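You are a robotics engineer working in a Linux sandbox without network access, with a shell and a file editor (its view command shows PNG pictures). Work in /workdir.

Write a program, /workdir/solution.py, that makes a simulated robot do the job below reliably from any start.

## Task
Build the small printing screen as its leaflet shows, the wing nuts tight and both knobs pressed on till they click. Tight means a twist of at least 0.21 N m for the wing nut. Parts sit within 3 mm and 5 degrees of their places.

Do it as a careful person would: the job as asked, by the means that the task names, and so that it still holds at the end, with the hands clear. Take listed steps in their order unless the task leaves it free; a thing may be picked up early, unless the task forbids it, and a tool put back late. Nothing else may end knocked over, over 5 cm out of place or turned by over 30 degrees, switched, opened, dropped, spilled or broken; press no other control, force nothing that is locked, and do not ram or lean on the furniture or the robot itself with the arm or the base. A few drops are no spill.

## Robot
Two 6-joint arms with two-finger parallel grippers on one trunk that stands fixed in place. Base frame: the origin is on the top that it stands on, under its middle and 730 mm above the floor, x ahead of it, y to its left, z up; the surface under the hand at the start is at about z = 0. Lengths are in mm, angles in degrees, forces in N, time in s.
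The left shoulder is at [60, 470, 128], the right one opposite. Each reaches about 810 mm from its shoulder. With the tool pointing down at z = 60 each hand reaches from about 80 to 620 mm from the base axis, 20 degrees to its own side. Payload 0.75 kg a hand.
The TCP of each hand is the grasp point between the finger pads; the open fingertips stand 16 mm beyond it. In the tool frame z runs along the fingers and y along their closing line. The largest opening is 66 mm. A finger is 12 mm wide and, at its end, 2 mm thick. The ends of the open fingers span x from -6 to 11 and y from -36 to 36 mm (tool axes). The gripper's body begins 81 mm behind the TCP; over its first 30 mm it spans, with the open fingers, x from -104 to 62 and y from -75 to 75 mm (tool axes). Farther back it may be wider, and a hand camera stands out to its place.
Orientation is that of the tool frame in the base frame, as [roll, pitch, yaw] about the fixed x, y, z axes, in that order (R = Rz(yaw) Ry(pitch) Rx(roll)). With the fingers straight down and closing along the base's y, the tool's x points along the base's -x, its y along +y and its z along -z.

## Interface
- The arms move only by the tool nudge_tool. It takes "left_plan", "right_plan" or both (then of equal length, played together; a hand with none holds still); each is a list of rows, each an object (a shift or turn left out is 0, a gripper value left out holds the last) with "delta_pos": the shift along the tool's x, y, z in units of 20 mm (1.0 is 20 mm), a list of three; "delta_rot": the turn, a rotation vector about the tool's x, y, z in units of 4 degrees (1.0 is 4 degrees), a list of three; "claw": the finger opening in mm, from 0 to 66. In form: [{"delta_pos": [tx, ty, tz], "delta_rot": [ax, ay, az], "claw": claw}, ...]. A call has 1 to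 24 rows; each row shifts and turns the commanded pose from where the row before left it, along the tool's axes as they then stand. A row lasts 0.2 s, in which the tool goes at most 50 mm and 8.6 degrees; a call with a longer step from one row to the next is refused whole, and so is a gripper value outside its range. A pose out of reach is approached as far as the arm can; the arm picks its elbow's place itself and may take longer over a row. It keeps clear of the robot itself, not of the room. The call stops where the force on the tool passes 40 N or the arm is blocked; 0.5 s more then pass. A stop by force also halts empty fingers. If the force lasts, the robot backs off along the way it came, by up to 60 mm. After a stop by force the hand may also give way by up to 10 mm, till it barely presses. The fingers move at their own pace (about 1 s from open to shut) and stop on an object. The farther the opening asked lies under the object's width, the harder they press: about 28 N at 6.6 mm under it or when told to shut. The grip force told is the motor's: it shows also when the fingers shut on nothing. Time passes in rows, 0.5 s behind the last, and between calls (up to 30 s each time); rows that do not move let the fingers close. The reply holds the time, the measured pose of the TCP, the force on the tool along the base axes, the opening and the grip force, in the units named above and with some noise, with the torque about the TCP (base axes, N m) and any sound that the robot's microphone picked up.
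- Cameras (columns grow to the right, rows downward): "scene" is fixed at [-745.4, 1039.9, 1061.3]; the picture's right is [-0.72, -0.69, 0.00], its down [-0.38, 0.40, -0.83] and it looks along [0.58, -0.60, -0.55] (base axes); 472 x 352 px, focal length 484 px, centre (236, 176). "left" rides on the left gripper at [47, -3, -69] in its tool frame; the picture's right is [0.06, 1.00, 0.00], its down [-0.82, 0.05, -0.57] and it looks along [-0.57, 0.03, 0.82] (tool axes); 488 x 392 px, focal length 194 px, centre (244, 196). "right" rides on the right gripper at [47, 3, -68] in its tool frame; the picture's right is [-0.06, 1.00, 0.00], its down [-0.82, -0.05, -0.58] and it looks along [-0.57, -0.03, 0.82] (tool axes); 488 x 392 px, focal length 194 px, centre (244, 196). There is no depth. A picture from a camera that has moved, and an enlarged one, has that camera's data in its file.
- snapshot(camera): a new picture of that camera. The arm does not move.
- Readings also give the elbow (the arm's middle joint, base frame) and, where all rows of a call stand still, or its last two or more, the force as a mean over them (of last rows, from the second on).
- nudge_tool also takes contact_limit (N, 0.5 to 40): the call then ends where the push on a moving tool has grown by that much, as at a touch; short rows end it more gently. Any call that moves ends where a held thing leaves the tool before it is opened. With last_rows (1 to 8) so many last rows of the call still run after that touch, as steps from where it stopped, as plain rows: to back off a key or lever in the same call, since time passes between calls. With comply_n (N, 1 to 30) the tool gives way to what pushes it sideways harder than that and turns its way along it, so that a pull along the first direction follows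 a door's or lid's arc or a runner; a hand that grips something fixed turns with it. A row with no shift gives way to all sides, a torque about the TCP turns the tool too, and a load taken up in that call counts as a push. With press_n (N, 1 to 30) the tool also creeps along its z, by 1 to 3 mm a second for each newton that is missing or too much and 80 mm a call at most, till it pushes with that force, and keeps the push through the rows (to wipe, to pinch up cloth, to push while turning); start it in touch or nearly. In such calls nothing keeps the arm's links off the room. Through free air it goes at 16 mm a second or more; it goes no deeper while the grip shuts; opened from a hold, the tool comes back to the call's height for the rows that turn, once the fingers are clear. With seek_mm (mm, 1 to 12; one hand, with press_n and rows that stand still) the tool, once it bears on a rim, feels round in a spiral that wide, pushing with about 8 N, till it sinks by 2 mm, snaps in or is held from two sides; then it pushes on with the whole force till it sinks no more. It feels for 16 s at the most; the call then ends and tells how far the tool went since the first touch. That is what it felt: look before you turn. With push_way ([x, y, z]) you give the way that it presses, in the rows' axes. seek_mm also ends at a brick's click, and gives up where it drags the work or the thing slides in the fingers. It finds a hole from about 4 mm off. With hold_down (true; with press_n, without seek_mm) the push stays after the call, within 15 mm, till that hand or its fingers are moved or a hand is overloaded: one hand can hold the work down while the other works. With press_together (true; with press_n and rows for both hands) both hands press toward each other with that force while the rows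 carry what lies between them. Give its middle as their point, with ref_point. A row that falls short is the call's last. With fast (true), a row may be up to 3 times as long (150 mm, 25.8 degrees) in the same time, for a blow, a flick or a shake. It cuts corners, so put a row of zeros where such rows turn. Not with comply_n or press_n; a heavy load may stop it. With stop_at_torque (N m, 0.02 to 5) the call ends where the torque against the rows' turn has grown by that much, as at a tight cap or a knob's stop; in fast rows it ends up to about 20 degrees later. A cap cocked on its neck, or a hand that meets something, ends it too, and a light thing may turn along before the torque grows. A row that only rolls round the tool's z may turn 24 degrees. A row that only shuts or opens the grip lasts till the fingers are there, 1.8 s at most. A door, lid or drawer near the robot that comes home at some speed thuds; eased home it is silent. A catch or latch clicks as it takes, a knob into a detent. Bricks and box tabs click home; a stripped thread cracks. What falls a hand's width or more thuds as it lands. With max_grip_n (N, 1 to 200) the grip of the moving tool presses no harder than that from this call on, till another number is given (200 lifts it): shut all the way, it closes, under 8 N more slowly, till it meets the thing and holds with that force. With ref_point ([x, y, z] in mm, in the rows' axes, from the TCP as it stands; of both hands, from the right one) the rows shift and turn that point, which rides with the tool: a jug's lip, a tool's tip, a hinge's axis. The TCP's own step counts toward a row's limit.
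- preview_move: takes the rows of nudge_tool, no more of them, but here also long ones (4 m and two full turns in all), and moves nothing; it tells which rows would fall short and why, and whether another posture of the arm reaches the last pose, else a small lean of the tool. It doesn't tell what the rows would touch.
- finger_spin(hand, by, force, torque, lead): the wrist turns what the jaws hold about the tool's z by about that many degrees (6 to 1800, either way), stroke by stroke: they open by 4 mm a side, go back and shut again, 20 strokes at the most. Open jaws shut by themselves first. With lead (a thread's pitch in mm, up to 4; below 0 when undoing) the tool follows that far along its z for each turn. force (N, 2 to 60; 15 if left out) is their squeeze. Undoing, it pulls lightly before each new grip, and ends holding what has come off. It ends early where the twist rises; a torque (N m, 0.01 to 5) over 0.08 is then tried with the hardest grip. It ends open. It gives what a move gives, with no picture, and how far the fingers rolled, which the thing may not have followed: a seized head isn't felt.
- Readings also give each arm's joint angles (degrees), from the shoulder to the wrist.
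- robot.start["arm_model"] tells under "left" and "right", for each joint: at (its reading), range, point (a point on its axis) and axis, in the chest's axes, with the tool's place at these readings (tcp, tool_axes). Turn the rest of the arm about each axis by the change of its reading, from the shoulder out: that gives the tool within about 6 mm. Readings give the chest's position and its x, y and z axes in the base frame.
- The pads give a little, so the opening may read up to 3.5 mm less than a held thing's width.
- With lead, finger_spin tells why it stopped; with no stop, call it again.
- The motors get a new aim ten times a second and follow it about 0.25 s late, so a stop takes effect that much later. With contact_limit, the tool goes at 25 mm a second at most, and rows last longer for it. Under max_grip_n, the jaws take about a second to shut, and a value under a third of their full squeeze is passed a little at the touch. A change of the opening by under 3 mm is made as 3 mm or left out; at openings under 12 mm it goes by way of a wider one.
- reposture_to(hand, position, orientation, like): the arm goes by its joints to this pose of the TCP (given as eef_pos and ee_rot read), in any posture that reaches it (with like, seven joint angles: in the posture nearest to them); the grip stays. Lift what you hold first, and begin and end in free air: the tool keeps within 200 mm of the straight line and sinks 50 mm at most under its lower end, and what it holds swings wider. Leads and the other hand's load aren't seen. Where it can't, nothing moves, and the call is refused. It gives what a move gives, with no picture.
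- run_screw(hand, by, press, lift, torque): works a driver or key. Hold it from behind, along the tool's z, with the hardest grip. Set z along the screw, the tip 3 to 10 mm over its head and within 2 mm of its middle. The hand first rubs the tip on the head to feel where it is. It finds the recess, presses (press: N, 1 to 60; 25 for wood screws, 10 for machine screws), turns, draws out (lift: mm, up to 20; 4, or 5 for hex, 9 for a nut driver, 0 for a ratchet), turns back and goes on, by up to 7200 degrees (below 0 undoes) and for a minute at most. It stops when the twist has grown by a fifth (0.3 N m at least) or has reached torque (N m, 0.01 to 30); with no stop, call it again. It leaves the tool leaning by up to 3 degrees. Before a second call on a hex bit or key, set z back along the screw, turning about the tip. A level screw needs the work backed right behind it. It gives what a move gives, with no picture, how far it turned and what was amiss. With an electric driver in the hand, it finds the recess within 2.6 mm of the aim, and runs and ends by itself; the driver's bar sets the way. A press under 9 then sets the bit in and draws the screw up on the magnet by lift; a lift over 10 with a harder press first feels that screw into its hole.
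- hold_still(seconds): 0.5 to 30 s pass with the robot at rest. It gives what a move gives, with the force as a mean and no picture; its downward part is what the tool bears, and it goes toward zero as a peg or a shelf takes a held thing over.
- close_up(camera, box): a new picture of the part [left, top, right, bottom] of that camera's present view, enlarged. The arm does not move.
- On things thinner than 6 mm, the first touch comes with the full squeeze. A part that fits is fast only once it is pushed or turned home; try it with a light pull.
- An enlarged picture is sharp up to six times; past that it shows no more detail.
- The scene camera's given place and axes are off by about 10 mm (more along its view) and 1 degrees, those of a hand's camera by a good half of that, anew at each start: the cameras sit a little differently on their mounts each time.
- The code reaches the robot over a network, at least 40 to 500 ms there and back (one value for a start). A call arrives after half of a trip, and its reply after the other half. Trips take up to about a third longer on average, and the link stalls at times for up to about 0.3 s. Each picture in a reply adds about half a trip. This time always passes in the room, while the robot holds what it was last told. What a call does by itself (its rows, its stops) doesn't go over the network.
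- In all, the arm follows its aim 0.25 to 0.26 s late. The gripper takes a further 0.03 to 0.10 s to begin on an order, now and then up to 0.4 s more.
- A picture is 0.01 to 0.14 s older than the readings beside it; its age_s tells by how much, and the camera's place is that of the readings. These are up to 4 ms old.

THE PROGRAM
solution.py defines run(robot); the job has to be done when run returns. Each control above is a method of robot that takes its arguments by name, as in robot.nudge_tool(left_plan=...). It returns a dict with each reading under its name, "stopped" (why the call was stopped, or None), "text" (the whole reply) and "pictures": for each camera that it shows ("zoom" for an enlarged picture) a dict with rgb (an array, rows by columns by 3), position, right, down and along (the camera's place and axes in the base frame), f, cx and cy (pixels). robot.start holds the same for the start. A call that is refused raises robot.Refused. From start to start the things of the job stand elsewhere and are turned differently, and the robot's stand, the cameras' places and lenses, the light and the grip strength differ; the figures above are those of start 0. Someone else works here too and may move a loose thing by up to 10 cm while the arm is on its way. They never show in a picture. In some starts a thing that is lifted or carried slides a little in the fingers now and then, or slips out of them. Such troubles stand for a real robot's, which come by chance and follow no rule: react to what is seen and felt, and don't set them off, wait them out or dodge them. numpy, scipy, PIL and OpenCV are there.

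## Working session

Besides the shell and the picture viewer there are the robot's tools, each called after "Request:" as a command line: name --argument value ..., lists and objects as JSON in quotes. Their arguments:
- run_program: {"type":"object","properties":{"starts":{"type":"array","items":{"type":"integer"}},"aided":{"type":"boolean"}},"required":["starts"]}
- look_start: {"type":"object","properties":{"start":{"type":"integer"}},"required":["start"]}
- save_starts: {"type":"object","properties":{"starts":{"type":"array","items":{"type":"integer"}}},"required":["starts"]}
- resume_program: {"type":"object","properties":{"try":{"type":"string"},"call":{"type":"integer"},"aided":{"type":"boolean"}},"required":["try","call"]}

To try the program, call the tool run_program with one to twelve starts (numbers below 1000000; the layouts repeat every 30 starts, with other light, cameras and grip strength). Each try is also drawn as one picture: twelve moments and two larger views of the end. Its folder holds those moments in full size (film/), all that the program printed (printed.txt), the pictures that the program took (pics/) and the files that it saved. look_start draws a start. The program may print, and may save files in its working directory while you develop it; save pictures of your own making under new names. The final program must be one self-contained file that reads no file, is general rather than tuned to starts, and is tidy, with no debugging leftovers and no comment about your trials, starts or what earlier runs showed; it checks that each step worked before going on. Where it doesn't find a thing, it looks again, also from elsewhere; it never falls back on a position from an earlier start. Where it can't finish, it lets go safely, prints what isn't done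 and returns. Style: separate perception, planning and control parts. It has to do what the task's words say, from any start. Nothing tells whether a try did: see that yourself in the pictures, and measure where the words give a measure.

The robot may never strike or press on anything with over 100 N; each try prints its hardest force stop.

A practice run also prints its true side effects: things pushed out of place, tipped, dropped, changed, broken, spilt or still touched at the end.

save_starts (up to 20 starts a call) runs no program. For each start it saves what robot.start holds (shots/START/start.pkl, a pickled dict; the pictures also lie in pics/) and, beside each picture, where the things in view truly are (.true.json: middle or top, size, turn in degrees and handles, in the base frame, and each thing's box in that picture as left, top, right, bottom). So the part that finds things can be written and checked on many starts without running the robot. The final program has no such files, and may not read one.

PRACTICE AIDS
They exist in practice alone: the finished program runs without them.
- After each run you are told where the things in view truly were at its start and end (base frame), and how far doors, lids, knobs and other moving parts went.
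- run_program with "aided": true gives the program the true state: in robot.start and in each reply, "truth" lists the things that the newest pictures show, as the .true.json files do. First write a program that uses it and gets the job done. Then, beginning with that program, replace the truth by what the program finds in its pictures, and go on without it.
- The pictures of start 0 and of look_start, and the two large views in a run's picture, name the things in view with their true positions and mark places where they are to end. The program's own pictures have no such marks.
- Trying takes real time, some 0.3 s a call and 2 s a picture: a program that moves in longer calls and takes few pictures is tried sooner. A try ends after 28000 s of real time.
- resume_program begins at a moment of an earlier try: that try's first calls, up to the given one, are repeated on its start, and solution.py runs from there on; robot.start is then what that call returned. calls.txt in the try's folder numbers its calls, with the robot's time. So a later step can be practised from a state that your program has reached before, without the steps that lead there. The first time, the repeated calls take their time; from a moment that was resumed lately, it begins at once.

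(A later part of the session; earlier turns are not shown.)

```bash
cd /workdir; for r in 10 9; do grep -n "SETBACK\|# transfer.*nut\|# gripped" runs/066_start$r/replies.txt | grep -B2 SETBACK | cut -c1-200; done
```

```text
459:# gripped 21.0 23.3 [ 0.6  1.3  1.2  0.1 -0.7 -0.7]
489:# gripped 19.6 22.9 [ 0.6 -0.4 -0.5 -0.  -0.  -0.2]
498:# SETBACK stopped in row 7 (right hand): the held thing left the tool; the commanded pose is now the measured one
--
615:# transfer right wing nut [ 469.  -192.7    6.9] tilt 89.06 -> None [ 391.9 -268.9    1.7] 14.35 cost 23.37 leans 148.0 137.28
627:# gripped 31.8 22.8 [-0.4 -0.5  0.7  0.2 -0.1 -0.7]
629:# SETBACK stopped in row 7 (right hand): the held thing left the tool; the commanded pose is now the measured one
--
1426:# transfer right wing nut [ 371.7 -267.8    7.4] tilt 89.38 -> None [ 395.1 -267.     4.5] 41.0 cost 35.87 leans 165.0 142.87
1439:# gripped 31.5 23.3 [-1.4 -1.  -0.3 -0.1 -0.1 -0.1]
1441:# SETBACK stopped in row 6 (right hand): the held thing left the tool; the commanded pose is now the measured one
1483:# transfer right wing nut [ 357.9 -250.6    6.3] tilt 119.47 -> None [ 377.8 -285.5    7. ] 90.0 cost 2.26 leans 180.0 150.53
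1496:# gripped 31.8 23.0 [-1.8  0.1 -1.2  0.  -0.  -0.1]
1498:# SETBACK stopped in row 5 (right hand): the held thing left the tool; the commanded pose is now the measured one
83:# gripped 27.2 25.7 [ 0.7  0.5  0.6  0.2 -0.6  0.2]
128:# SETBACK a pose is out of reach
--
259:# gripped 27.2 25.0 [-0.4  0.1  1.7  0.6 -0.1  0.2]
450:# gripped 27.0 25.2 [-0.3 -0.3  1.7 -0.2 -0.2 -0. ]
452:# SETBACK stopped in row 6 (right hand): the held thing left the tool; the commanded pose is now the measured one
--
1098:# transfer right wing nut [ 328.7 -288.8    4. ] tilt 88.15 -> None [ 355.2 -270.     4. ] 35.67 cost 30.98 leans 165.65 139.09
1111:# gripped 31.4 25.0 [ 1.3  1.6  1.9  0.9 -0.7  0.1]
1122:# SETBACK stopped in row 1 (right hand): the held thing left the tool; the commanded pose is now the measured one
```

```bash
cd /workdir; cat > /tmp/e3.py <<'EOF'
import sys; sys.path.insert(0,'/workdir/dev')
from ed import *
sub('f_paths.py','''    return [from_shoulder(side, azimuth + 4 * vary, radius, 220, (turn - 25 * vary) * JOINT_SIGN[side][0], lean)
''','''    return [from_shoulder(side, azimuth + 4 * vary, radius, 220, min(turn - 25 * vary, 155) * JOINT_SIGN[side][0], lean)
''')
method('h_arm.py','joints','''
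    def joints(self, tool):
        """The joint readings for a true pose; a joint may stay beyond its range, but not go farther."""
        q = self.calibration.joints(tool)
        if q is None or np.any(q < np.minimum(JOINT_LOW, self.q) - 3) or np.any(q > np.maximum(JOINT_HIGH, self.q) + 3):
            raise OutOfReach("a pose is out of reach")
        return q
''')
sub('h_arm.py','''        swung = [forward(self.side, self.q - (0, a, -b, 0, 0, 0)) for a, b in ((2, 0), (6, 4), (12, 8))]
''','''        swung = [forward(self.side, np.clip(self.q - (0, a, -b, 0, 0, 0), JOINT_LOW, JOINT_HIGH))
                 for a, b in ((2, 0), (6, 4), (12, 8))]
''')
method('e_stock.py','refit_bar','''
def refit_bar(picture, kind, T, blockers):
    """A bar's pose near this one; where that fits badly, it may lie farther aside or on another of its faces.

    Each search is also made with the height held, or else a top edge may be taken for a bottom one.
    """
    across, fits, loose = unit(np.cross(UP, T[:3, 0])), [], (1, 1, 6, 6, 6, 2)
    floor = kind.model.lowest(T)
    rolled = [flat_pose(*apply(T, BAR_MIDDLE)[:2], yaw_of(T), floor) @ stance for stance in kind.stances]
    for poses, sideways, enough in (([T], [0], 0.78), (rolled, [0, -7, 7], 0.6), ([T], [-12, 12, -24, 24], 0)):
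        starts = [shift(*y * across) @ start @ shift(x=x) for start in poses for x in (0, -7, 7, -18, 18) for y in sideways]
        for spread in (loose, (0.5, 0.5, 6, 6, 6, 0.6)):
            fit = best_fit([picture], kind.model, starts, spread, (7, 5, 3, 2, 1.2), blockers)
            fits.append(fit if spread is loose else fit_model([picture], kind.model, fit.pose, loose, (2, 1.2), None, blockers))
        if max(fit.quality for fit in fits) > enough:
            break
    return max(fits, key=lambda fit: fit.quality + 0.06 * (fit in fits[:2]))
''')
sub('f_paths.py','''    HAND = np.array([(x, y, z) for x in (-104, 62) for y in (-75, 75) for z in (-81, -112)]
                    + [(95, y, z) for y in (-25, 25) for z in (-80, -125)], float)
''','''    HAND = np.array([(x, way * y, z) for x, y in ((-104, 45), (-50, 75), (45, 75), (95, 25))
                     for way in (1, -1) for z in (-81, -120)], float)
''')
sub('f_paths.py','''        self.joint_offsets = {side: np.zeros(6) for side in SHOULDER}
''','''        self.joint_offsets = {side: np.zeros(6) for side in SHOULDER}
        self.daring = 0.0
''')
sub('f_paths.py','''        """How far the arm is from where the robot, going by its readings, stops it short of its own body."""
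''','''        """How far the arm is from where the robot, going by its readings, stops it short of its own body.

        That is known only roughly; `daring` is how much nearer than usual it may be tried.
        """
''')
sub('f_paths.py','''        return min((from_feet(apply(tool, centres)) - radii).min(), 5 * (64 + inward), 5 * (75.3 - inward))
''','''        return min((from_feet(apply(tool, centres)) - radii).min() + self.daring, 5 * (64 + inward), 5 * (75.3 - inward))
''')
sub('j_job.py','''            return self.inspect(scene.hints.pop(0))
        raise Missed(f"no {kind.name} is in sight and within reach")
''','''            return self.inspect(scene.hints.pop(0))
        if not scene.loose(kind) or self.room.daring >= 12:
            raise Missed(f"no {kind.name} is in sight and within reach")
        self.room.daring += 4
''')
sub('j_job.py','''        if transfer.seat is None:
            self.planner.used_spots.append(''','''        self.room.daring = 0.0
        if transfer.seat is None:
            self.planner.used_spots.append(''')
method('j_job.py','come_free','''
    def come_free(self):
        """Puts back what a hand holds, and gets both hands clear; one that is blocked will next try by its joints."""
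        hands = sorted(self.hands.values(), key=lambda hand: hand.part is None)
        try:
            for hand in hands:
                hand.let_go()
            for hand in hands:
                hand.park()
        except Blocked:
            hand.arm.in_step = False
            raise
''')
sub('i_skills.py','''    def back_out(self):''','''    def let_go(self):
        """Puts a held part back where it was taken from, opens the fingers and rises."""
        if self.part:
            try:
                self.check_hold()
                self.put(self.origin)
            except (Missed, Blocked):
                self.part = None
        if not self.parked:
            self.arm.set_grip(np.clip(self.arm.gap + 12, 20, 66))
            self.rise(115)

    def back_out(self):''')
EOF
python3 /tmp/e3.py; grep -n "Room.HAND\|self.HAND\|HAND_SKIN" src/*.py | cut -c1-150; cat src/b_parts.py | sed -n 95,192p
```

```text
src/f_paths.py:84:        hand, carried = apply(T, self.HAND), apply(T, load)
src/f_paths.py:162:        if T[2, 3] > 115 and room.reachable(side, T, 12) and apply(T, Room.HAND)[:, 2].min() > 150:
src/g_grips.py:9:HAND_SKIN = np.array([(x, y, z) for x in np.linspace(-104, 62, 8) for y in np.linspace(-75, 75, 7) for z in (-81, -112)]
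src/g_grips.py:173:    hand, fingers = apply(tool, HAND_SKIN), apply(tool, finger_skin(opening))
src/g_plan.py:261:            body = apply(tool, np.vstack([Room.HAND, (0, 0, -HAND)]))
    feet, half_x, half_y, top = (np.array(column) for column in zip(*blocks))
    Y = (X[None, :, :2] - feet[:, None, :2, 3]) @ feet[:, :2, :2]
    beside = np.abs(Y) - np.c_[half_x, half_y][:, None]
    beside = np.linalg.norm(np.maximum(beside, 0), axis=2) + np.minimum(beside.max(2), 0)
    return float(np.maximum(beside, X[:, 2] - top[:, None]).min())


def panel_block(T):
    return T, 130, 100, PANEL_TOP


class Scene:
    """The panel, the parts, the washers' rest, and a map of the distance to all other things on the table.

    The hints are places worth a close look when a part is missing.
    """

    def __init__(self):
        self.panel, self.rest, self.elbow_room = None, None, None
        self.parts, self.hints = [], []

    def move_panel(self, T):
        for part in self.mounted():
            part.pose = T @ inverse(self.panel) @ part.pose
        self.panel = T

    def seat_pose(self, kind, seat):
        return self.panel @ kind.seats[seat]

    def is_at_seat(self, part, seat):
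        """Whether a part's pose is that of a seat; a wing nut or a knob that is not fast yet may stand higher."""
        pins = pin_places(part.kind)
        places = apply(inverse(self.seat_pose(part.kind, seat)) @ part.pose, pins)
        across = np.linalg.norm(np.abs(places[:, :2]) - np.abs(pins[:, :2]), axis=1).max()
        highest = part.kind.drop + 3 if part.kind in (NUT, KNOB) and not part.fast else 4
        return part.upright and across < (8 if part.kind is NUT else 5) and -5 < places[:, 2].max() < highest

    def snap_to_seat(self, part):
        """Gives a mounted part its seat's pose; a wing nut keeps its turn and its height on the thread."""
        seat = self.seat_pose(part.kind, part.seat)
        height = np.clip(part.pose[2, 3] - seat[2, 3], 0, part.kind.drop) * (part.kind in (NUT, KNOB) and not part.fast)
        part.pose = flat_pose(*seat[:2, 3], yaw_of(part.pose), seat[2, 3] + height) if part.kind is NUT else shift(z=height) @ seat

    def adopt_seated(self):
        """Counts the loose parts that were seen on an open seat as mounted."""
        for part in self.loose():
            for seat in self.open_seats(part.kind):
                if part.seen_closely and self.is_at_seat(part, seat):
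                    part.seat, part.fast = seat, part.kind in (*BARS, WASHER)
                    self.snap_to_seat(part)

    def loose(self, kind=None):
        return [part for part in self.parts if part.seat is None and kind in (None, part.kind)]

    def mounted(self, kind=None):
        return [part for part in self.parts if part.seat is not None and kind in (None, part.kind)]

    def open_seats(self, kind):
        taken = [part.seat for part in self.mounted(kind)]
        return [seat for seat in range(len(kind.seats)) if seat not in taken]

    def unfinished_seats(self, kind):
        finished = [part.seat for part in self.mounted(kind) if part.fast]
        return [seat for seat in range(len(kind.seats)) if seat not in finished]

    def blocks(self, without=()):
        blocks = [(self.panel @ shift(x, y), 3, 3, STUD_TOP) for x, y in STUDS]
        blocks += [] if self.rest is None else [(self.rest @ shift(y=y), 75, 5.5, RAIL_TOP) for y in (31, -31)]
        return blocks + [block for part in self.parts if part not in without for block in part.blocks()]

    def blockers(self, without=(), margin=0.5):
        return [(part.kind.model, part.pose, margin) for part in self.parts if part not in without and part.seen_closely]

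    def before(self, part):
        """The things that may hide a part: the studs, and the parts that it does not rest on."""
        foot = part.kind.model.lowest(part.pose)
        below = [other for other in self.parts if other.blocks()[0][3] < foot + 4]
        return [(PANEL, self.panel, 0.3)] + self.blockers([part] + below)

    def assembly(self):
        """The model of the panel with its bars and washers, and those parts."""
        parts = [part for part in self.mounted() if part.kind in (*BARS, WASHER)]
        pieces = [moved(piece, part.kind.seats[part.seat]) for part in parts for piece in part.kind.model.pieces]
        return Model(PANEL.pieces + pieces), parts

    def floors_near(self, p):
        """The heights at which a small part near this point may rest."""
        floors = {self.floor_under(p + step) for step in flat([(0, 0), *rectangle(6, 6)], 0)}
        return sorted(floors | ({BOARD_TOP} if RAIL_TOP in floors else set()))

    def floor_under(self, p, without=()):
        """The height of whatever lies under a point."""
        floors = [panel_block(self.panel)]
        floors += [part.blocks()[0] for part in self.parts if part.kind in BARS and part not in without]
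        if self.rest is not None:
            floors.append((self.rest, 75, 55, RAIL_TOP))
        point = np.array([[p[0], p[1], -1e3]])
        return max([0.0] + [floor[3] for floor in floors if gap_to_blocks(point, [floor]) <= 0])
```

```bash
cd /workdir; cat > /tmp/e4.py <<'EOF'
import sys; sys.path.insert(0,'/workdir/dev')
from ed import *
sub('j_job.py','''            except (Missed, Blocked) as trouble:
                note('SETBACK', trouble)
''','''            except Exception as trouble:
                note('SETBACK', trouble, '' if isinstance(trouble, (Missed, Blocked)) else _tb.format_exc())
''')
sub('j_job.py','starting afresh after each setback; tells','starting afresh after a setback of any sort; tells')
EOF
python3 /tmp/e4.py; cat dev/build.py; python3 dev/build.py lib; cd dev; (time OMP_NUM_THREADS=1 python3 world.py 10 17 25 26) 2>&1 | cut -c1-200; cd ..; python3 dev/build.py dev/few.py dev/wrap.py
```

```text
import sys,glob,base64,os,re
parts=sorted(glob.glob('/workdir/src/*.py'))
extra=[a for a in sys.argv[1:] if a.endswith('.py')]
txt='\n\n'.join(open(p).read().rstrip('\n')+'\n' for p in parts)
open('/workdir/dev/sol.py','w').write(txt+'\n\ndef note(*a): pass\ndef keep(*a): pass\ndef checkpoint(*a): pass\n')
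for a in sys.argv[1:]:
    if a.endswith('.bin'):
        n=int(os.path.basename(a).split('_')[1]); print('resume',a.split('/')[-2],'call',n)
        txt+=f"\nCALL0={n}\nSTATE={base64.b64encode(open(a,'rb').read())!r}\n"
for e in extra: txt+='\n\n'+open(e).read()
if 'final' in sys.argv:
    txt=''.join(l for l in txt.splitlines(True) if not re.match(r'\s*(note|keep|checkpoint)\(',l))
if 'lib' not in sys.argv: open('/workdir/solution.py','w').write(txt)
10 14s | Lm3 Lm15 | Rm2 Rm16 | Lm2 Lm3 Lm18 Lp4 Rm0 | Re30 Re31 Re27 Rm5 Rm6 Rm10 Re85 Re27 Rp9 Lm8 | Rm0 Rm9
17 29s | Lm4 Rm16 | Rm3 Rm10 | <r 76,94,-5> Lm1 Lm1 Lm11 Lp5 Rm3 | Re27 Re31 Re30 Rm4 Rm8 Rp7 Lm6 | Rm0 Rm32
25 33s | Rm7 Rp79 Rm3 | Rm2 <r 99,228,0> Rm1 | Lm1 Lm4 Lm8 Lp3 Rm0 | Re25 Re25 Re27 Re96 Rm6 Rm6 Rp8 Lm6 Rp10 Lm7 | Rm0 Rm9
26 37s | Lm3 Lp8 Rm7 | Rm2 Rp10 Lm8 | <l -58,-36,-27> Lm2 Lm5 Lm11 Lp6 Rm3 | Re27 Re27 Re155 Re27 Rm7 Rm10 Rp7 Lm5 | Rm0 Rm17

real	1m7.773s
user	1m51.560s
sys	0m0.184s
```

Request:
run_program --starts '[35,30,31,33,37,38,57,47]'

```text
start 35: the program ran to its end; ended at 1295 s after 1110 calls; force stops 0; side effects: none; picture: runs/067_start35/film.png
truly, at the start (base frame, mm): stencil panel middle [246.0, 80.0, 15.0], turned 179.0 degrees; long frame bar middle [372.0, 258.0, 10.0], turned 6.0 degrees; short frame bar middle [316.0, -112.0, 16.0], turned 179.0 degrees; long frame bar middle [469.0, 41.0, 10.0], turned -91.0 degrees; short frame bar middle [423.0, -212.0, 16.0], turned 159.0 degrees; washer middle [231.0, 442.0, 18.0], turned -92.0 degrees; washer middle [229.0, 382.0, 18.0], turned -92.0 degrees; washer middle [301.0, 439.0, 18.0], turned -92.0 degrees; washer middle [299.0, 379.0, 18.0], turned -92.0 degrees; lifting knob middle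 [362.0, -407.0, 15.0], turned 61.0 degrees; lifting knob middle [578.0, -390.0, 15.0], turned 39.0 degrees; wing nut middle [344.0, -317.0, 7.0], turned -7.0 degrees; wing nut middle [247.0, -267.0, 7.0], turned -127.0 degrees; wing nut middle [559.0, -245.0, 7.0], turned 127.0 degrees; screen leaflet middle [650.0, 45.0, 133.0], turned -93.0 degrees; washer rest middle [265.0, 410.0, 9.0], turned -92.0 degrees
truly, at the end (base frame, mm): stencil panel middle [244.0, 78.0, 15.0], turned 179.0 degrees; long frame bar middle [245.0, 164.0, 12.0], turned 0.0 degrees; short frame bar middle [360.0, 77.0, 18.0], turned 89.0 degrees; long frame bar middle [243.0, -9.0, 12.0], turned 179.0 degrees; short frame bar middle [95.0, 86.0, 14.0], turned -90.0 degrees; washer middle [231.0, 442.0, 18.0], turned -92.0 degrees; washer middle [229.0, 382.0, 18.0], turned -92.0 degrees; washer middle [301.0, 439.0, 18.0], turned -92.0 degrees; washer middle [299.0, 379.0, 18.0], turned -92.0 degrees; lifting knob middle [362.0, -407.0, 15.0], turned 61.0 degrees; lifting knob middle [578.0, -390.0, 15.0], turned 39.0 degrees; wing nut middle [344.0, -317.0, 7.0], turned -7.0 degrees; wing nut middle [496.0, -440.0, 7.0], turned 115.0 degrees; wing nut middle [247.0, -267.0, 7.0], turned -127.0 degrees; wing nut middle [559.0, -245.0, 7.0], turned 127.0 degrees; glue can nozzle middle [450.0, 568.0, 147.0], slid to -0.0 (shut 0.0, open 3.0)
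truly, parts that move: glue can nozzle slides from 0 (shut) to 3 (open) mm: -0 at the start, -0 to -0 on the way, -0 at the end
Trying again: the panel is not where it was.
Trying again: a short bar can't be made out on its studs.
Trying again: a short bar in the way can't be moved.
Trying again: a short bar in the way can't be moved.
Trying again: a short bar in the way can't be moved.
Trying again: a short bar in the way can't be moved.
Trying again: a short bar in the way can't be moved.
Trying again: a short bar in the way can't be moved.
Trying again: a short bar in the way can't be moved.
Not done: 1 of the short bars.
Not done: 4 of the washers.
Not done: 4 of the wing nuts.
Not done: 2 of the knobs.

start 30: the program ran to its end; ended at 2042 s after 1593 calls; force stops 0; side effects: none; picture: runs/067_start30/film.png
truly, at the start (base frame, mm): stencil panel middle [302.0, 38.0, 15.0], turned -86.0 degrees; long frame bar middle [410.0, 227.0, 10.0], turned 0.0 degrees; short frame bar middle [203.0, -178.0, 16.0], turned 25.0 degrees; long frame bar middle [355.0, 299.0, 10.0], turned 1.0 degrees; short frame bar middle [498.0, -103.0, 16.0], turned 93.0 degrees; washer middle [292.0, 467.0, 18.0], turned -126.0 degrees; washer middle [257.0, 419.0, 18.0], turned -126.0 degrees; washer middle [349.0, 426.0, 18.0], turned -126.0 degrees; washer middle [314.0, 377.0, 18.0], turned -126.0 degrees; lifting knob middle [287.0, -350.0, 15.0], turned 67.0 degrees; lifting knob middle [447.0, -239.0, 15.0], turned -149.0 degrees; wing nut middle [398.0, -145.0, 7.0], turned 154.0 degrees; wing nut middle [414.0, -447.0, 7.0], turned 91.0 degrees; wing nut middle [340.0, -263.0, 7.0], turned -162.0 degrees; washer rest middle [303.0, 422.0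, 9.0], turned -126.0 degrees; screen leaflet middle [661.0, 40.0, 133.0], turned -88.0 degrees
truly, at the end (base frame, mm): stencil panel middle [301.0, 34.0, 15.0], turned -90.0 degrees; long frame bar middle [387.0, 34.0, 12.0], turned -90.0 degrees; short frame bar middle [300.0, -82.0, 18.0], turned 0.0 degrees; long frame bar middle [214.0, 34.0, 12.0], turned -90.0 degrees; short frame bar middle [301.0, 150.0, 18.0], turned 0.0 degrees; washer middle [387.0, -82.0, 23.0], turned -146.0 degrees; washer middle [387.0, 151.0, 23.0], turned -122.0 degrees; washer middle [215.0, 150.0, 23.0], turned -154.0 degrees; lifting knob middle [301.0, 150.0, 37.0], turned 39.0 degrees; lifting knob middle [300.0, -82.0, 37.0], turned -112.0 degrees; wing nut middle [387.0, 150.0, 33.0], turned -104.0 degrees; wing nut middle [215.0, 150.0, 33.0], turned 43.0 degrees; wing nut middle [387.0, -82.0, 33.0], turned -12.0 degrees; glue can nozzle middle [450.0, 568.0, 147.0], slid to -0.0 (shut 0.0, open 3.0); washer rest middle [303.0, 422.0, 9.0], turned -126.0 degrees; can middle [450.0, 568.0, 68.0], turned -90.0 degrees
truly, parts that move: glue can nozzle slides from 0 (shut) to 3 (open) mm: -0 at the start, -0 to -0 on the way, -0 at the end
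Trying again: a washer does not sit right.

start 31: the program ran to its end; ended at 2069 s after 1523 calls; force stops 0; side effects: none; picture: runs/067_start31/film.png
truly, at the start (base frame, mm): stencil panel middle [253.0, -48.0, 15.0], turned -18.0 degrees; long frame bar middle [389.0, 299.0, 10.0], turned 169.0 degrees; short frame bar middle [202.0, -292.0, 16.0], turned 180.0 degrees; long frame bar middle [407.0, 186.0, 10.0], turned 172.0 degrees; short frame bar middle [468.0, 25.0, 16.0], turned -98.0 degrees; washer middle [399.0, 446.0, 18.0], turned -78.0 degrees; washer middle [411.0, 387.0, 18.0], turned -78.0 degrees; washer middle [468.0, 460.0, 18.0], turned -78.0 degrees; washer middle [480.0, 401.0, 18.0], turned -78.0 degrees; lifting knob middle [461.0, -185.0, 15.0], turned 7.0 degrees; lifting knob middle [563.0, -261.0, 15.0], turned -51.0 degrees; wing nut middle [346.0, -389.0, 7.0], turned 57.0 degrees; wing nut middle [383.0, -460.0, 7.0], turned 63.0 degrees; wing nut middle [298.0, -220.0, 7.0], turned -147.0 degrees; wing nut middle [434.0, -265.0, 7.0], turned -170.0 degrees; screen leaflet middle [667.0, 31.0, 133.0], turned -94.0 degrees
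truly, at the end (base frame, mm): stencil panel middle [308.0, 0.0, 15.0], turned -12.0 degrees; long frame bar middle [326.0, 85.0, 12.0], turned 168.0 degrees; short frame bar middle [422.0, -22.0, 18.0], turned -101.0 degrees; long frame bar middle [290.0, -84.0, 12.0], turned -12.0 degrees; short frame bar middle [195.0, 24.0, 18.0], turned -102.0 degrees; washer middle [439.0, 62.0, 23.0], turned -149.0 degrees; washer middle [405.0, -107.0, 23.0], turned -120.0 degrees; lifting knob middle [195.0, 24.0, 37.0], turned 58.0 degrees; lifting knob middle [422.0, -22.0, 37.0], turned -33.0 degrees; wing nut middle [212.0, 108.0, 33.0], turned 43.0 degrees; wing nut middle [177.0, -60.0, 33.0], turned 2.0 degrees; wing nut middle [439.0, 61.0, 33.0], turned 70.0 degrees; wing nut middle [405.0, -107.0, 33.0], turned -28.0 degrees; glue can nozzle middle [450.0, 568.0, 147.0], slid to -0.0 (shut 0.0, open 3.0); washer rest middle [439.0, 424.0, 9.0], turned -78.0 degrees; can middle [450.0, 568.0, 68.0], turned -90.0 degrees
truly, parts that move: glue can nozzle slides from 0 (shut) to 3 (open) mm: -0 at the start, -0 to -0 on the way, -0 at the end

start 33: the program ran to its end; ended at 3594 s after 3007 calls; force stops 0; side effects: none; picture: runs/067_start33/film.png
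truly, at the start (base frame, mm): stencil panel middle [267.0, 51.0, 15.0], turned 6.0 degrees; long frame bar middle [390.0, 232.0, 10.0], turned -3.0 degrees; short frame bar middle [469.0, 38.0, 16.0], turned -85.0 degrees; long frame bar middle [378.0, 302.0, 10.0], turned 171.0 degrees; short frame bar middle [361.0, -487.0, 16.0], turned 151.0 degrees; washer middle [394.0, 457.0, 18.0], turned -85.0 degrees; washer middle [398.0, 398.0, 18.0], turned -85.0 degrees; washer middle [463.0, 463.0, 18.0], turned -85.0 degrees; washer middle [468.0, 403.0, 18.0], turned -85.0 degrees; lifting knob middle [266.0, -354.0, 15.0], turned -50.0 degrees; lifting knob middle [204.0, -122.0, 15.0], turned 140.0 degrees; wing nut middle [339.0, -205.0, 7.0], turned -34.0 degrees; wing nut middle [206.0, -298.0, 7.0], turned 162.0 degrees; wing nut middle [462.0, -241.0, 7.0], turned 111.0 degrees; wing nut middle [327.0, -277.0, 7.0], turned 152.0 degrees; screen leaflet middle [659.0, 35.0, 133.0], turned -92.0 degrees
truly, at the end (base frame, mm): stencil panel middle [283.0, 15.0, 15.0], turned -4.0 degrees; long frame bar middle [277.0, -71.0, 12.0], turned -4.0 degrees; short frame bar middle [399.0, 7.0, 18.0], turned 86.0 degrees; long frame bar middle [288.0, 101.0, 12.0], turned 176.0 degrees; short frame bar middle [167.0, 23.0, 18.0], turned 86.0 degrees; washer middle [404.0, 93.0, 23.0], turned -151.0 degrees; washer middle [392.0, -79.0, 23.0], turned 153.0 degrees; lifting knob middle [399.0, 7.0, 37.0], turned -126.0 degrees; lifting knob middle [167.0, 23.0, 37.0], turned 145.0 degrees; wing nut middle [393.0, -78.0, 33.0], turned -18.0 degrees; wing nut middle [161.0, -63.0, 33.0], turned -39.0 degrees; wing nut middle [404.0, 93.0, 33.0], turned 76.0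 degrees; wing nut middle [173.0, 109.0, 33.0], turned 49.0 degrees; glue can nozzle middle [450.0, 568.0, 147.0], slid to -0.0 (shut 0.0, open 3.0); washer rest middle [431.0, 430.0, 9.0], turned -85.0 degrees; can middle [450.0, 568.0, 68.0], turned -90.0 degrees
truly, parts that move: glue can nozzle slides from 0 (shut) to 3 (open) mm: -0 at the start, -0 to -0 on the way, -0 at the end
Trying again: a short bar did not go on.
Trying again: the panel is not where it was.
Trying again: the hand fell short of a pose.
Trying again: a knob does not sit right.
Trying again: a knob is not where it was.
Trying again: a knob is not where it was.

start 37: the program ran to its end; ended at 2782 s after 1837 calls; force stops 0; side effects: none; picture: runs/067_start37/film.png
truly, at the start (base frame, mm): stencil panel middle [298.0, 8.0, 15.0], turned 158.0 degrees; long frame bar middle [271.0, 230.0, 10.0], turned -7.0 degrees; short frame bar middle [414.0, -190.0, 16.0], turned -2.0 degrees; long frame bar middle [515.0, 111.0, 10.0], turned -77.0 degrees; short frame bar middle [385.0, -245.0, 16.0], turned -2.0 degrees; washer middle [487.0, 421.0, 18.0], turned -117.0 degrees; washer middle [460.0, 367.0, 18.0], turned -117.0 degrees; lifting knob middle [194.0, -240.0, 15.0], turned -158.0 degrees; lifting knob middle [311.0, -482.0, 15.0], turned 72.0 degrees; wing nut middle [518.0, -315.0, 7.0], turned -121.0 degrees; wing nut middle [255.0, -323.0, 7.0], turned -94.0 degrees; wing nut middle [316.0, -381.0, 7.0], turned 73.0 degrees; screen leaflet middle [670.0, 29.0, 133.0], turned -90.0 degrees; washer rest middle [505.0, 378.0, 9.0], turned -117.0 degrees
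truly, at the end (base frame, mm): stencil panel middle [316.0, 15.0, 15.0], turned 170.0 degrees; long frame bar middle [301.0, -69.0, 12.0], turned -10.0 degrees; short frame bar middle [202.0, 36.0, 18.0], turned 80.0 degrees; long frame bar middle [331.0, 100.0, 12.0], turned -10.0 degrees; short frame bar middle [430.0, -5.0, 18.0], turned 80.0 degrees; washer middle [415.0, -89.0, 23.0], turned 106.0 degrees; washer middle [444.0, 80.0, 23.0], turned -126.0 degrees; washer middle [216.0, 120.0, 23.0], turned -98.0 degrees; lifting knob middle [202.0, 36.0, 37.0], turned -135.0 degrees; lifting knob middle [430.0, -5.0, 37.0], turned 131.0 degrees; wing nut middle [445.0, 79.0, 33.0], turned 68.0 degrees; wing nut middle [216.0, 120.0, 33.0], turned -142.0 degrees; wing nut middle [415.0, -90.0, 33.0], turned -70.0 degrees; can middle [450.0, 568.0, 68.0], turned -90.0 degrees; washer rest middle [505.0, 378.0, 9.0], turned -117.0 degrees; calico middle [298.0, 623.0, 1.0], its own corners [[214.0, 711.0, 1.0], [209.0, 544.0, 1.0], [376.0, 537.0, 1.0], [382.0, 704.0, 1.0]], 100% lying open
truly, parts that move: glue can nozzle slides from 0 (shut) to 3 (open) mm: -0 at the start, -0 to -0 on the way, -0 at the end
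Trying again: no long bar is in sight and within reach.
Trying again: no long bar is in sight and within reach.
Trying again: a wing nut sits askew in the fingers.

start 38: the program ran to its end; ended at 2542 s after 1871 calls; force stops 0; side effects: none; picture: runs/067_start38/film.png
truly, at the start (base frame, mm): stencil panel middle [280.0, -25.0, 15.0], turned -3.0 degrees; long frame bar middle [403.0, 131.0, 10.0], turned -5.0 degrees; short frame bar middle [450.0, -245.0, 16.0], turned -16.0 degrees; long frame bar middle [373.0, 194.0, 10.0], turned -3.0 degrees; short frame bar middle [500.0, -83.0, 16.0], turned -89.0 degrees; washer middle [438.0, 341.0, 18.0], turned -102.0 degrees; washer middle [426.0, 282.0, 18.0], turned -102.0 degrees; washer middle [507.0, 327.0, 18.0], turned -102.0 degrees; washer middle [495.0, 268.0, 18.0], turned -102.0 degrees; lifting knob middle [239.0, -245.0, 15.0], turned 71.0 degrees; lifting knob middle [449.0, -551.0, 15.0], turned 52.0 degrees; wing nut middle [425.0, -416.0, 7.0], turned 51.0 degrees; wing nut middle [308.0, -275.0, 7.0], turned 36.0 degrees; wing nut middle [254.0, -427.0, 7.0], turned -21.0 degrees; washer rest middle [467.0, 304.0, 9.0], turned -102.0 degrees; screen leaflet middle [663.0, -121.0, 133.0], turned -89.0 degrees
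truly, at the end (base frame, mm): stencil panel middle [310.0, -25.0, 15.0], turned -2.0 degrees; long frame bar middle [307.0, -111.0, 12.0], turned 179.0 degrees; short frame bar middle [426.0, -28.0, 18.0], turned 89.0 degrees; long frame bar middle [312.0, 61.0, 12.0], turned -1.0 degrees; short frame bar middle [194.0, -23.0, 18.0], turned -92.0 degrees; washer middle [191.0, -108.0, 23.0], turned -38.0 degrees; washer middle [424.0, -114.0, 23.0], turned -150.0 degrees; washer middle [428.0, 58.0, 23.0], turned -130.0 degrees; washer middle [196.0, 64.0, 23.0], turned -160.0 degrees; lifting knob middle [194.0, -23.0, 37.0], turned 63.0 degrees; lifting knob middle [426.0, -28.0, 37.0], turned -24.0 degrees; wing nut middle [428.0, 58.0, 33.0], turned 81.0 degrees; wing nut middle [196.0, 64.0, 33.0], turned 47.0 degrees; wing nut middle [192.0, -108.0, 33.0], turned -115.0 degrees; wing nut middle [423.0, -114.0, 33.0], turned -16.0 degrees; washer rest middle [467.0, 304.0, 9.0], turned -102.0 degrees
truly, parts that move: glue can nozzle slides from 0 (shut) to 3 (open) mm: -0 at the start, -0 to -0 on the way, -0 at the end
Trying again: a short bar is not where it was.
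Trying again: the hand fell short of a pose.

start 57: the program ran to its end; ended at 2637 s after 2079 calls; force stops 0; side effects: none; picture: runs/067_start57/film.png
truly, at the start (base frame, mm): stencil panel middle [295.0, -32.0, 15.0], turned -1.0 degrees; long frame bar middle [417.0, 234.0, 10.0], turned 8.0 degrees; short frame bar middle [409.0, 125.0, 16.0], turned -6.0 degrees; long frame bar middle [99.0, 103.0, 10.0], turned 90.0 degrees; short frame bar middle [510.0, -124.0, 16.0], turned 79.0 degrees; washer middle [390.0, 394.0, 18.0], turned -59.0 degrees; washer middle [421.0, 343.0, 18.0], turned -59.0 degrees; washer middle [450.0, 430.0, 18.0], turned -59.0 degrees; washer middle [481.0, 379.0, 18.0], turned -59.0 degrees; lifting knob middle [354.0, -213.0, 15.0], turned 78.0 degrees; lifting knob middle [428.0, -177.0, 15.0], turned 87.0 degrees; wing nut middle [271.0, -250.0, 7.0], turned 140.0 degrees; wing nut middle [328.0, -396.0, 7.0], turned -136.0 degrees; wing nut middle [383.0, -422.0, 7.0], turned 109.0 degrees; wing nut middle [394.0, -293.0, 7.0], turned 55.0 degrees; washer rest middle [436.0, 386.0, 9.0], turned -59.0 degrees
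truly, at the end (base frame, mm): stencil panel middle [293.0, -30.0, 15.0], turned -2.0 degrees; long frame bar middle [297.0, 57.0, 12.0], turned -3.0 degrees; short frame bar middle [409.0, -34.0, 18.0], turned 87.0 degrees; long frame bar middle [290.0, -116.0, 12.0], turned 178.0 degrees; short frame bar middle [177.0, -25.0, 18.0], turned 88.0 degrees; washer middle [413.0, 51.0, 23.0], turned -150.0 degrees; washer middle [406.0, -120.0, 23.0], turned -180.0 degrees; washer middle [174.0, -111.0, 23.0], turned -13.0 degrees; lifting knob middle [177.0, -25.0, 37.0], turned 140.0 degrees; lifting knob middle [409.0, -34.0, 37.0], turned 85.0 degrees; wing nut middle [413.0, 51.0, 33.0], turned -102.0 degrees; wing nut middle [181.0, 61.0, 33.0], turned 49.0 degrees; wing nut middle [174.0, -111.0, 33.0], turned -15.0 degrees; wing nut middle [406.0, -121.0, 33.0], turned -17.0 degrees; glue can nozzle middle [450.0, 568.0, 147.0], slid to -0.0 (shut 0.0, open 3.0); washer rest middle [436.0, 386.0, 9.0], turned -59.0 degrees
truly, parts that move: glue can nozzle slides from 0 (shut) to 3 (open) mm: -0 at the start, -0 to -0 on the way, -0 at the end
Trying again: the hand fell short of a pose.
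Trying again: a move would fall short.
Trying again: the hand fell short of a pose.
Trying again: a wing nut is not where it was.

start 47: the program ran to its end; ended at 2299 s after 1642 calls; force stops 0; side effects: none; picture: runs/067_start47/film.png
truly, at the start (base frame, mm): stencil panel middle [245.0, -94.0, 15.0], turned 15.0 degrees; long frame bar middle [483.0, 14.0, 10.0], turned 84.0 degrees; short frame bar middle [328.0, -322.0, 16.0], turned -10.0 degrees; long frame bar middle [304.0, 156.0, 10.0], turned -1.0 degrees; short frame bar middle [539.0, -384.0, 16.0], turned 133.0 degrees; washer middle [367.0, 316.0, 18.0], turned -68.0 degrees; washer middle [390.0, 260.0, 18.0], turned -68.0 degrees; washer middle [432.0, 342.0, 18.0], turned -68.0 degrees; washer middle [454.0, 286.0, 18.0], turned -68.0 degrees; lifting knob middle [236.0, -465.0, 15.0], turned -170.0 degrees; lifting knob middle [182.0, -609.0, 15.0], turned 71.0 degrees; wing nut middle [484.0, -216.0, 7.0], turned -82.0 degrees; wing nut middle [310.0, -259.0, 7.0], turned -29.0 degrees; wing nut middle [301.0, -494.0, 7.0], turned 0.0 degrees; washer rest middle [411.0, 301.0, 9.0], turned -68.0 degrees; screen leaflet middle [655.0, -34.0, 133.0], turned -92.0 degrees
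truly, at the end (base frame, mm): stencil panel middle [315.0, -7.0, 15.0], turned 7.0 degrees; long frame bar middle [325.0, -93.0, 12.0], turned -173.0 degrees; short frame bar middle [430.0, 7.0, 18.0], turned 97.0 degrees; long frame bar middle [304.0, 79.0, 12.0], turned 7.0 degrees; short frame bar middle [199.0, -20.0, 18.0], turned 97.0 degrees; washer middle [441.0, -79.0, 23.0], turned 149.0 degrees; washer middle [210.0, -106.0, 23.0], turned -32.0 degrees; washer middle [419.0, 92.0, 23.0], turned -153.0 degrees; washer middle [190.0, 64.0, 23.0], turned 177.0 degrees; lifting knob middle [199.0, -20.0, 37.0], turned -97.0 degrees; lifting knob middle [430.0, 7.0, 37.0], turned -129.0 degrees; wing nut middle [189.0, 65.0, 33.0], turned 27.0 degrees; wing nut middle [420.0, 92.0, 33.0], turned 58.0 degrees; wing nut middle [440.0, -79.0, 33.0], turned 143.0 degrees; wing nut middle [210.0, -106.0, 33.0], turned -6.0 degrees; glue can nozzle middle [450.0, 468.0, 147.0], slid to -0.0 (shut 0.0, open 3.0)
truly, parts that move: glue can nozzle slides from 0 (shut) to 3 (open) mm: -0 at the start, -0 to -0 on the way, -0 at the end
Trying again: stopped in row 3 (left hand): the held thing left the tool; the commanded pose is now the measured one.
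```

```bash
cd /workdir; grep -n "SETBACK\|# transfer\|# survey\|# shift\|# ends\|# on pins\|# pins\|# strip" runs/067_start35/replies.txt | cut -c1-200 | sed -n 1,48p
```

```text
62:# strip 272.0 [0.65] 0.65 long bar [472.5  38.3   1.1] 0.5
63:# strip 270.0 [0.68] 0.68 long bar [376.  255.4   0.8] 0.68
64:# strip 212.0 [0.35, 0.56] 0.56 short bar [ 319.2 -114.6    2.1] 1.05
65:# strip 216.0 [0.47, 0.63] 0.63 short bar [ 425.3 -214.4    1.3] 1.35
67:# survey [249.4  77.6] 178.75 wall -582.0 long bar[472.  38.  11.] long bar[376. 255.  11.] short bar[ 319. -115.   18.] short bar[ 425. -215.   17.] knob[ 586. -392.   15.] knob[ 366. -414.   15.]
70:# transfer left long bar [376.  255.5  10.8] tilt 0.68 -> 1 [251.3 163.6   2. ] 0.0 cost 2.92 leans 180.0 179.32
90:# pins 2 0.91 333 [-0.1 -0.2  0.9  0.   0.   0. ]
98:# on pins [-5.4 -4. ] 0.62
104:# ends 0.94 [-0.1 -0.6] [-0.3  2.6]
111:# transfer left long bar [472.4  38.2  11.1] tilt 0.5 -> 0 [249.5  -5.8   2.9] 0.05 cost 11.92 leans 168.0 167.68
131:# pins 2 0.93 283 [ 0.2  0.2  0.8  0.  -0.   0.1]
142:# on pins [-6.5 -4. ] 1.01
148:# ends 0.93 [-0.1 -0.4] [ 0.6 -4. ]
157:# transfer right short bar [ 319.5 -114.7   18.1] tilt 1.05 -> 1 [369.4  73.    1.4] 0.28 cost 14.28 leans 158.0 158.83
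177:# pins 2 0.61 334 [-0.4 -1.8 -1.4  0.   0.   0.2]
184:# on pins [-1.6 -2.5] 0.6
195:# pins 2 0.86 350 [-0.3 -2.1 -1.4  0.   0.  -0.1]
210:# on pins [-1.7 -2.8] 0.34
221:# pins 2 0.44 64 [-0.9  1.   0.4 -0.  -0.   0.3]
232:# on pins [7.4 8.4] 0.22
240:# pins 2 0.09 391 [ 0.9 -2.5  0.2  0.   0.  -0.9]
249:# on pins [-2.7 -1.1] 0.19
259:# SETBACK the panel is not where it was 
301:# strip 212.0 [0.59] 0.59 short bar [ 320.5 -115.5    0.7] 0.92
302:# strip 216.0 [0.67] 0.67 short bar [ 425.3 -214.5    0.9] 0.47
304:# survey [252.1  76.7] 178.96 wall -582.0 short bar[ 320. -115.   17.] short bar[ 425. -215.   17.] knob[ 588. -394.   15.] knob[ 364. -414.   15.] washer[232. 442.  18.] washer[232. 384.  18.] wa
305:# transfer right short bar [ 320.5 -115.2   16.7] tilt 0.92 -> None [250.  50.   2.] 0.0 cost 7.55 leans 180.0 179.08
333:# transfer left short bar [249.4  51.   18. ] tilt 0.0 -> 1 [368.1  74.6   2. ] 0.0 cost 3.12 leans 180.0 180.0
353:# pins 2 0.92 356 [-0.4 -0.6 -0.2  0.   0.  -0.2]
362:# on pins [-5.  -5.8] 0.35
366:# ends 0.84 [-1.  -0.6] [ 0.8 -1.1]
375:# transfer right short bar [ 425.4 -214.6   16.9] tilt 0.47 -> None [230.  50.   2.] 0.0 cost 25.0 leans 180.0 179.53
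403:# transfer left short bar [228.3  51.3  18. ] tilt 0.0 -> 0 [138.1  79.4   3.2] 0.26 cost 20.68 leans 158.0 157.9
423:# pins 2 0.91 367 [ 0.1 -0.   0.5  0.   0.   0.1]
430:# on pins [-6.2 -4. ] 0.43
434:# ends 0.88 [ 0.4 10.7] [-3.8  0.9]
443:# ends 0.9 [17.6 18.4] [-2.8 -6.2]
452:# ends 0.45 [ 3.6 13.7] [-3.3  1.6]
453:# SETBACK a short bar can't be made out on its studs 
484:# strip 210.0 [0.53, 0.15, 0.17, 0.24] 0.53 short bar [110.7  84.   24.4] 131.88
486:# survey [247.2  75. ] 179.54 wall -584.0 short bar[99. 84. 14.] knob[ 586. -390.   15.] knob[ 364. -410.   15.] washer[302. 440.  18.] washer[230. 440.  18.] washer[302. 378.  18.] washer[228. 37
487:# SETBACK a short bar in the way can't be moved 
518:# strip 212.0 [0.45, 0.08, 0.2, 0.24] 0.45 short bar [111.3  83.3  25.4] 131.51
520:# survey [248.7  75.1] 179.48 wall -582.0 short bar[99. 83. 15.] knob[ 586. -392.   15.] knob[ 366. -414.   15.] washer[304. 440.  18.] washer[230. 382.  18.] washer[302. 380.  18.] washer[232. 44
521:# SETBACK a short bar in the way can't be moved 
551:# strip 204.0 [0.49, 0.57] 0.57 short bar [113.3  79.   24.8] 120.23
553:# survey [248.7  75. ] 179.51 wall -582.0 short bar[100.  79.  17.] knob[ 588. -394.   15.] knob[ 364. -412.   15.] washer[232. 442.  18.] washer[230. 382.  18.] washer[304. 440.  18.] washer[304.
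554:# SETBACK a short bar in the way can't be moved 
```

```bash
cd /workdir; for r in 33 38 57; do grep -n "SETBACK the hand fell\|SETBACK a move would" runs/067_start$r/replies.txt | cut -d: -f1 | while read L; do echo "== $r"; sed -n "$((L-5)),$((L-1))p" runs/067_start$r/replies.txt | sed 's/F=.*gap/gap/' | cut -c1-250; done; done; cd dev; python3 t23.py 067_start33 067_start38 067_start57 | cut -c1-130
```

```text
== 33
1437 nudge r t=1626.3 n=4  p=[204.1, -54.4, 56.0] gap=20.3 33.2 
# panel 0.72 137 [-0.8 -0.7  0.9 -0.4  0.1  0.1]
# hold 0.97 364 [ 0.2  0.  -0.3  0.7  9.8 -1.3]
# pins 1 0.89 150 [ 0.1  0.5  0.  -0.   0.  -0. ]
1442 nudge r t=1629.5 n=7  p=[190.0, -83.5, 55.3] gap=20.3 32.9 ["right hand out of reach, approached as far as the arm can: row 5 (row 5: the arm would meet the robot's body; short by 3.0 mm and 1.0 degrees)"]
== 38
# panel 0.73 102 [-0.4 -1.2  0.5  0.1  0.3 -0.3]
# hold 0.93 396 [ 0.1 -0.2 -0.1  0.1  1.1  0. ]
# pins 1 0.99 148 [ 0.4 -0.4 -0.   0.  -0.  -0. ]
596 nudge l t=763.0 n=6  p=[171.7, 54.5, 58.5] gap=20.9 27.7 
597 nudge l t=764.0 n=5  p=[170.4, 54.7, 58.7] gap=20.9 27.6 ["left hand out of reach, approached as far as the arm can: row 1 (row 1: the arm would meet the robot's body; short by 4.0 mm and 1.0 degrees)"]
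== 57
194 nudge l t=239.7 n=15  p=[110.7, 136.4, 77.0] gap=43.1 0.1 
195 repos l t=240.5 n=0 {'position': [109.18668068750603, 133.58554992223844, 84.97593137742794], 'orientation': [170.72670749833856, 2.5396682599471845, -91.9754454045734]} p=[110.7, 136.5, 77.0] gap=43.1 0.1 
196 nudge l t=241.9 n=4  p=[109.8, 136.8, 61.6] gap=43.1 0.0 
# check long bar 0.96 281 [ 0.8 -2.3  1.6  0.1  0.  -0. ]
198 nudge l t=243.3 n=5  p=[109.3, 132.9, 58.4] gap=43.1 0.2 ["left hand out of reach, approached as far as the arm can: row 1 (row 1: the arm would meet the robot's body; short by 6.0 mm and 1.0 degrees)"]
== 57
539 nudge l t=635.7 n=2  p=[485.7, 379.0, 32.2] gap=34.1 0.1 
# at grip [ 0.2  1.9 -0.3  0.2  0.6 -0.2]
540 nudge l t=636.9 n=2  p=[483.9, 379.5, 30.2] gap=21.1 23.2 
# gripped 21.1 23.2 [ 2.1  1.5  1.8  0.  -0.2 -0.1]
542 nudge l t=639.0 n=7  p=[485.6, 378.4, 77.2] gap=21.1 24.0 
== 57
# hold 0.92 363 [ 0.2 -0.3 -1.1  0.   0.4  0.2]
# pins 1 0.98 186 [ 0.7  0.3  0.  -0.   0.  -0. ]
724 nudge l t=845.8 n=5  p=[188.5, -110.9, 53.2] gap=19.2 23.2 
725 nudge l t=847.4 n=5  p=[190.0, -109.4, 41.6] gap=19.2 23.2 
726 nudge l t=848.2 n=5  p=[182.1, -112.3, 51.4] gap=19.2 22.8 ["left hand out of reach, approached as far as the arm can: row 1 (row 1: the arm would meet the robot's body; short by 4.0 mm and 0.0 degrees)"]
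067_start33 1442 nudge_tool right 7 [204.1, -54.4, 56.0] [73.5, 11.2, 0.0, 113.7, -10.6, 32.9, 27.6] | right hand out of reach, ap
067_start38 597 nudge_tool left 5 [171.7, 54.5, 58.5] [76.6, 18.7, 0.0, 98.1, -4.1, 60.5, 33.5] | left hand out of reach, approach
067_start57 198 nudge_tool left 5 [109.8, 136.8, 61.6] [76.6, 8.4, 0.0, 113.4, 9.2, 64.8, 159.8] | left hand out of reach, approac
067_start57 201 preview_move left 10 [106.5, 137.7, 60.5] [76.8, 8.8, 0.0, 113.2, 9.7, 65.5, 160.2] | left hand would fall short: 
067_start57 543 preview_move left 20 [485.6, 378.4, 77.2] [14.7, 20.9, 0.0, 90.8, -5.8, 70.3, 46.2] | left hand would fall short: 
```

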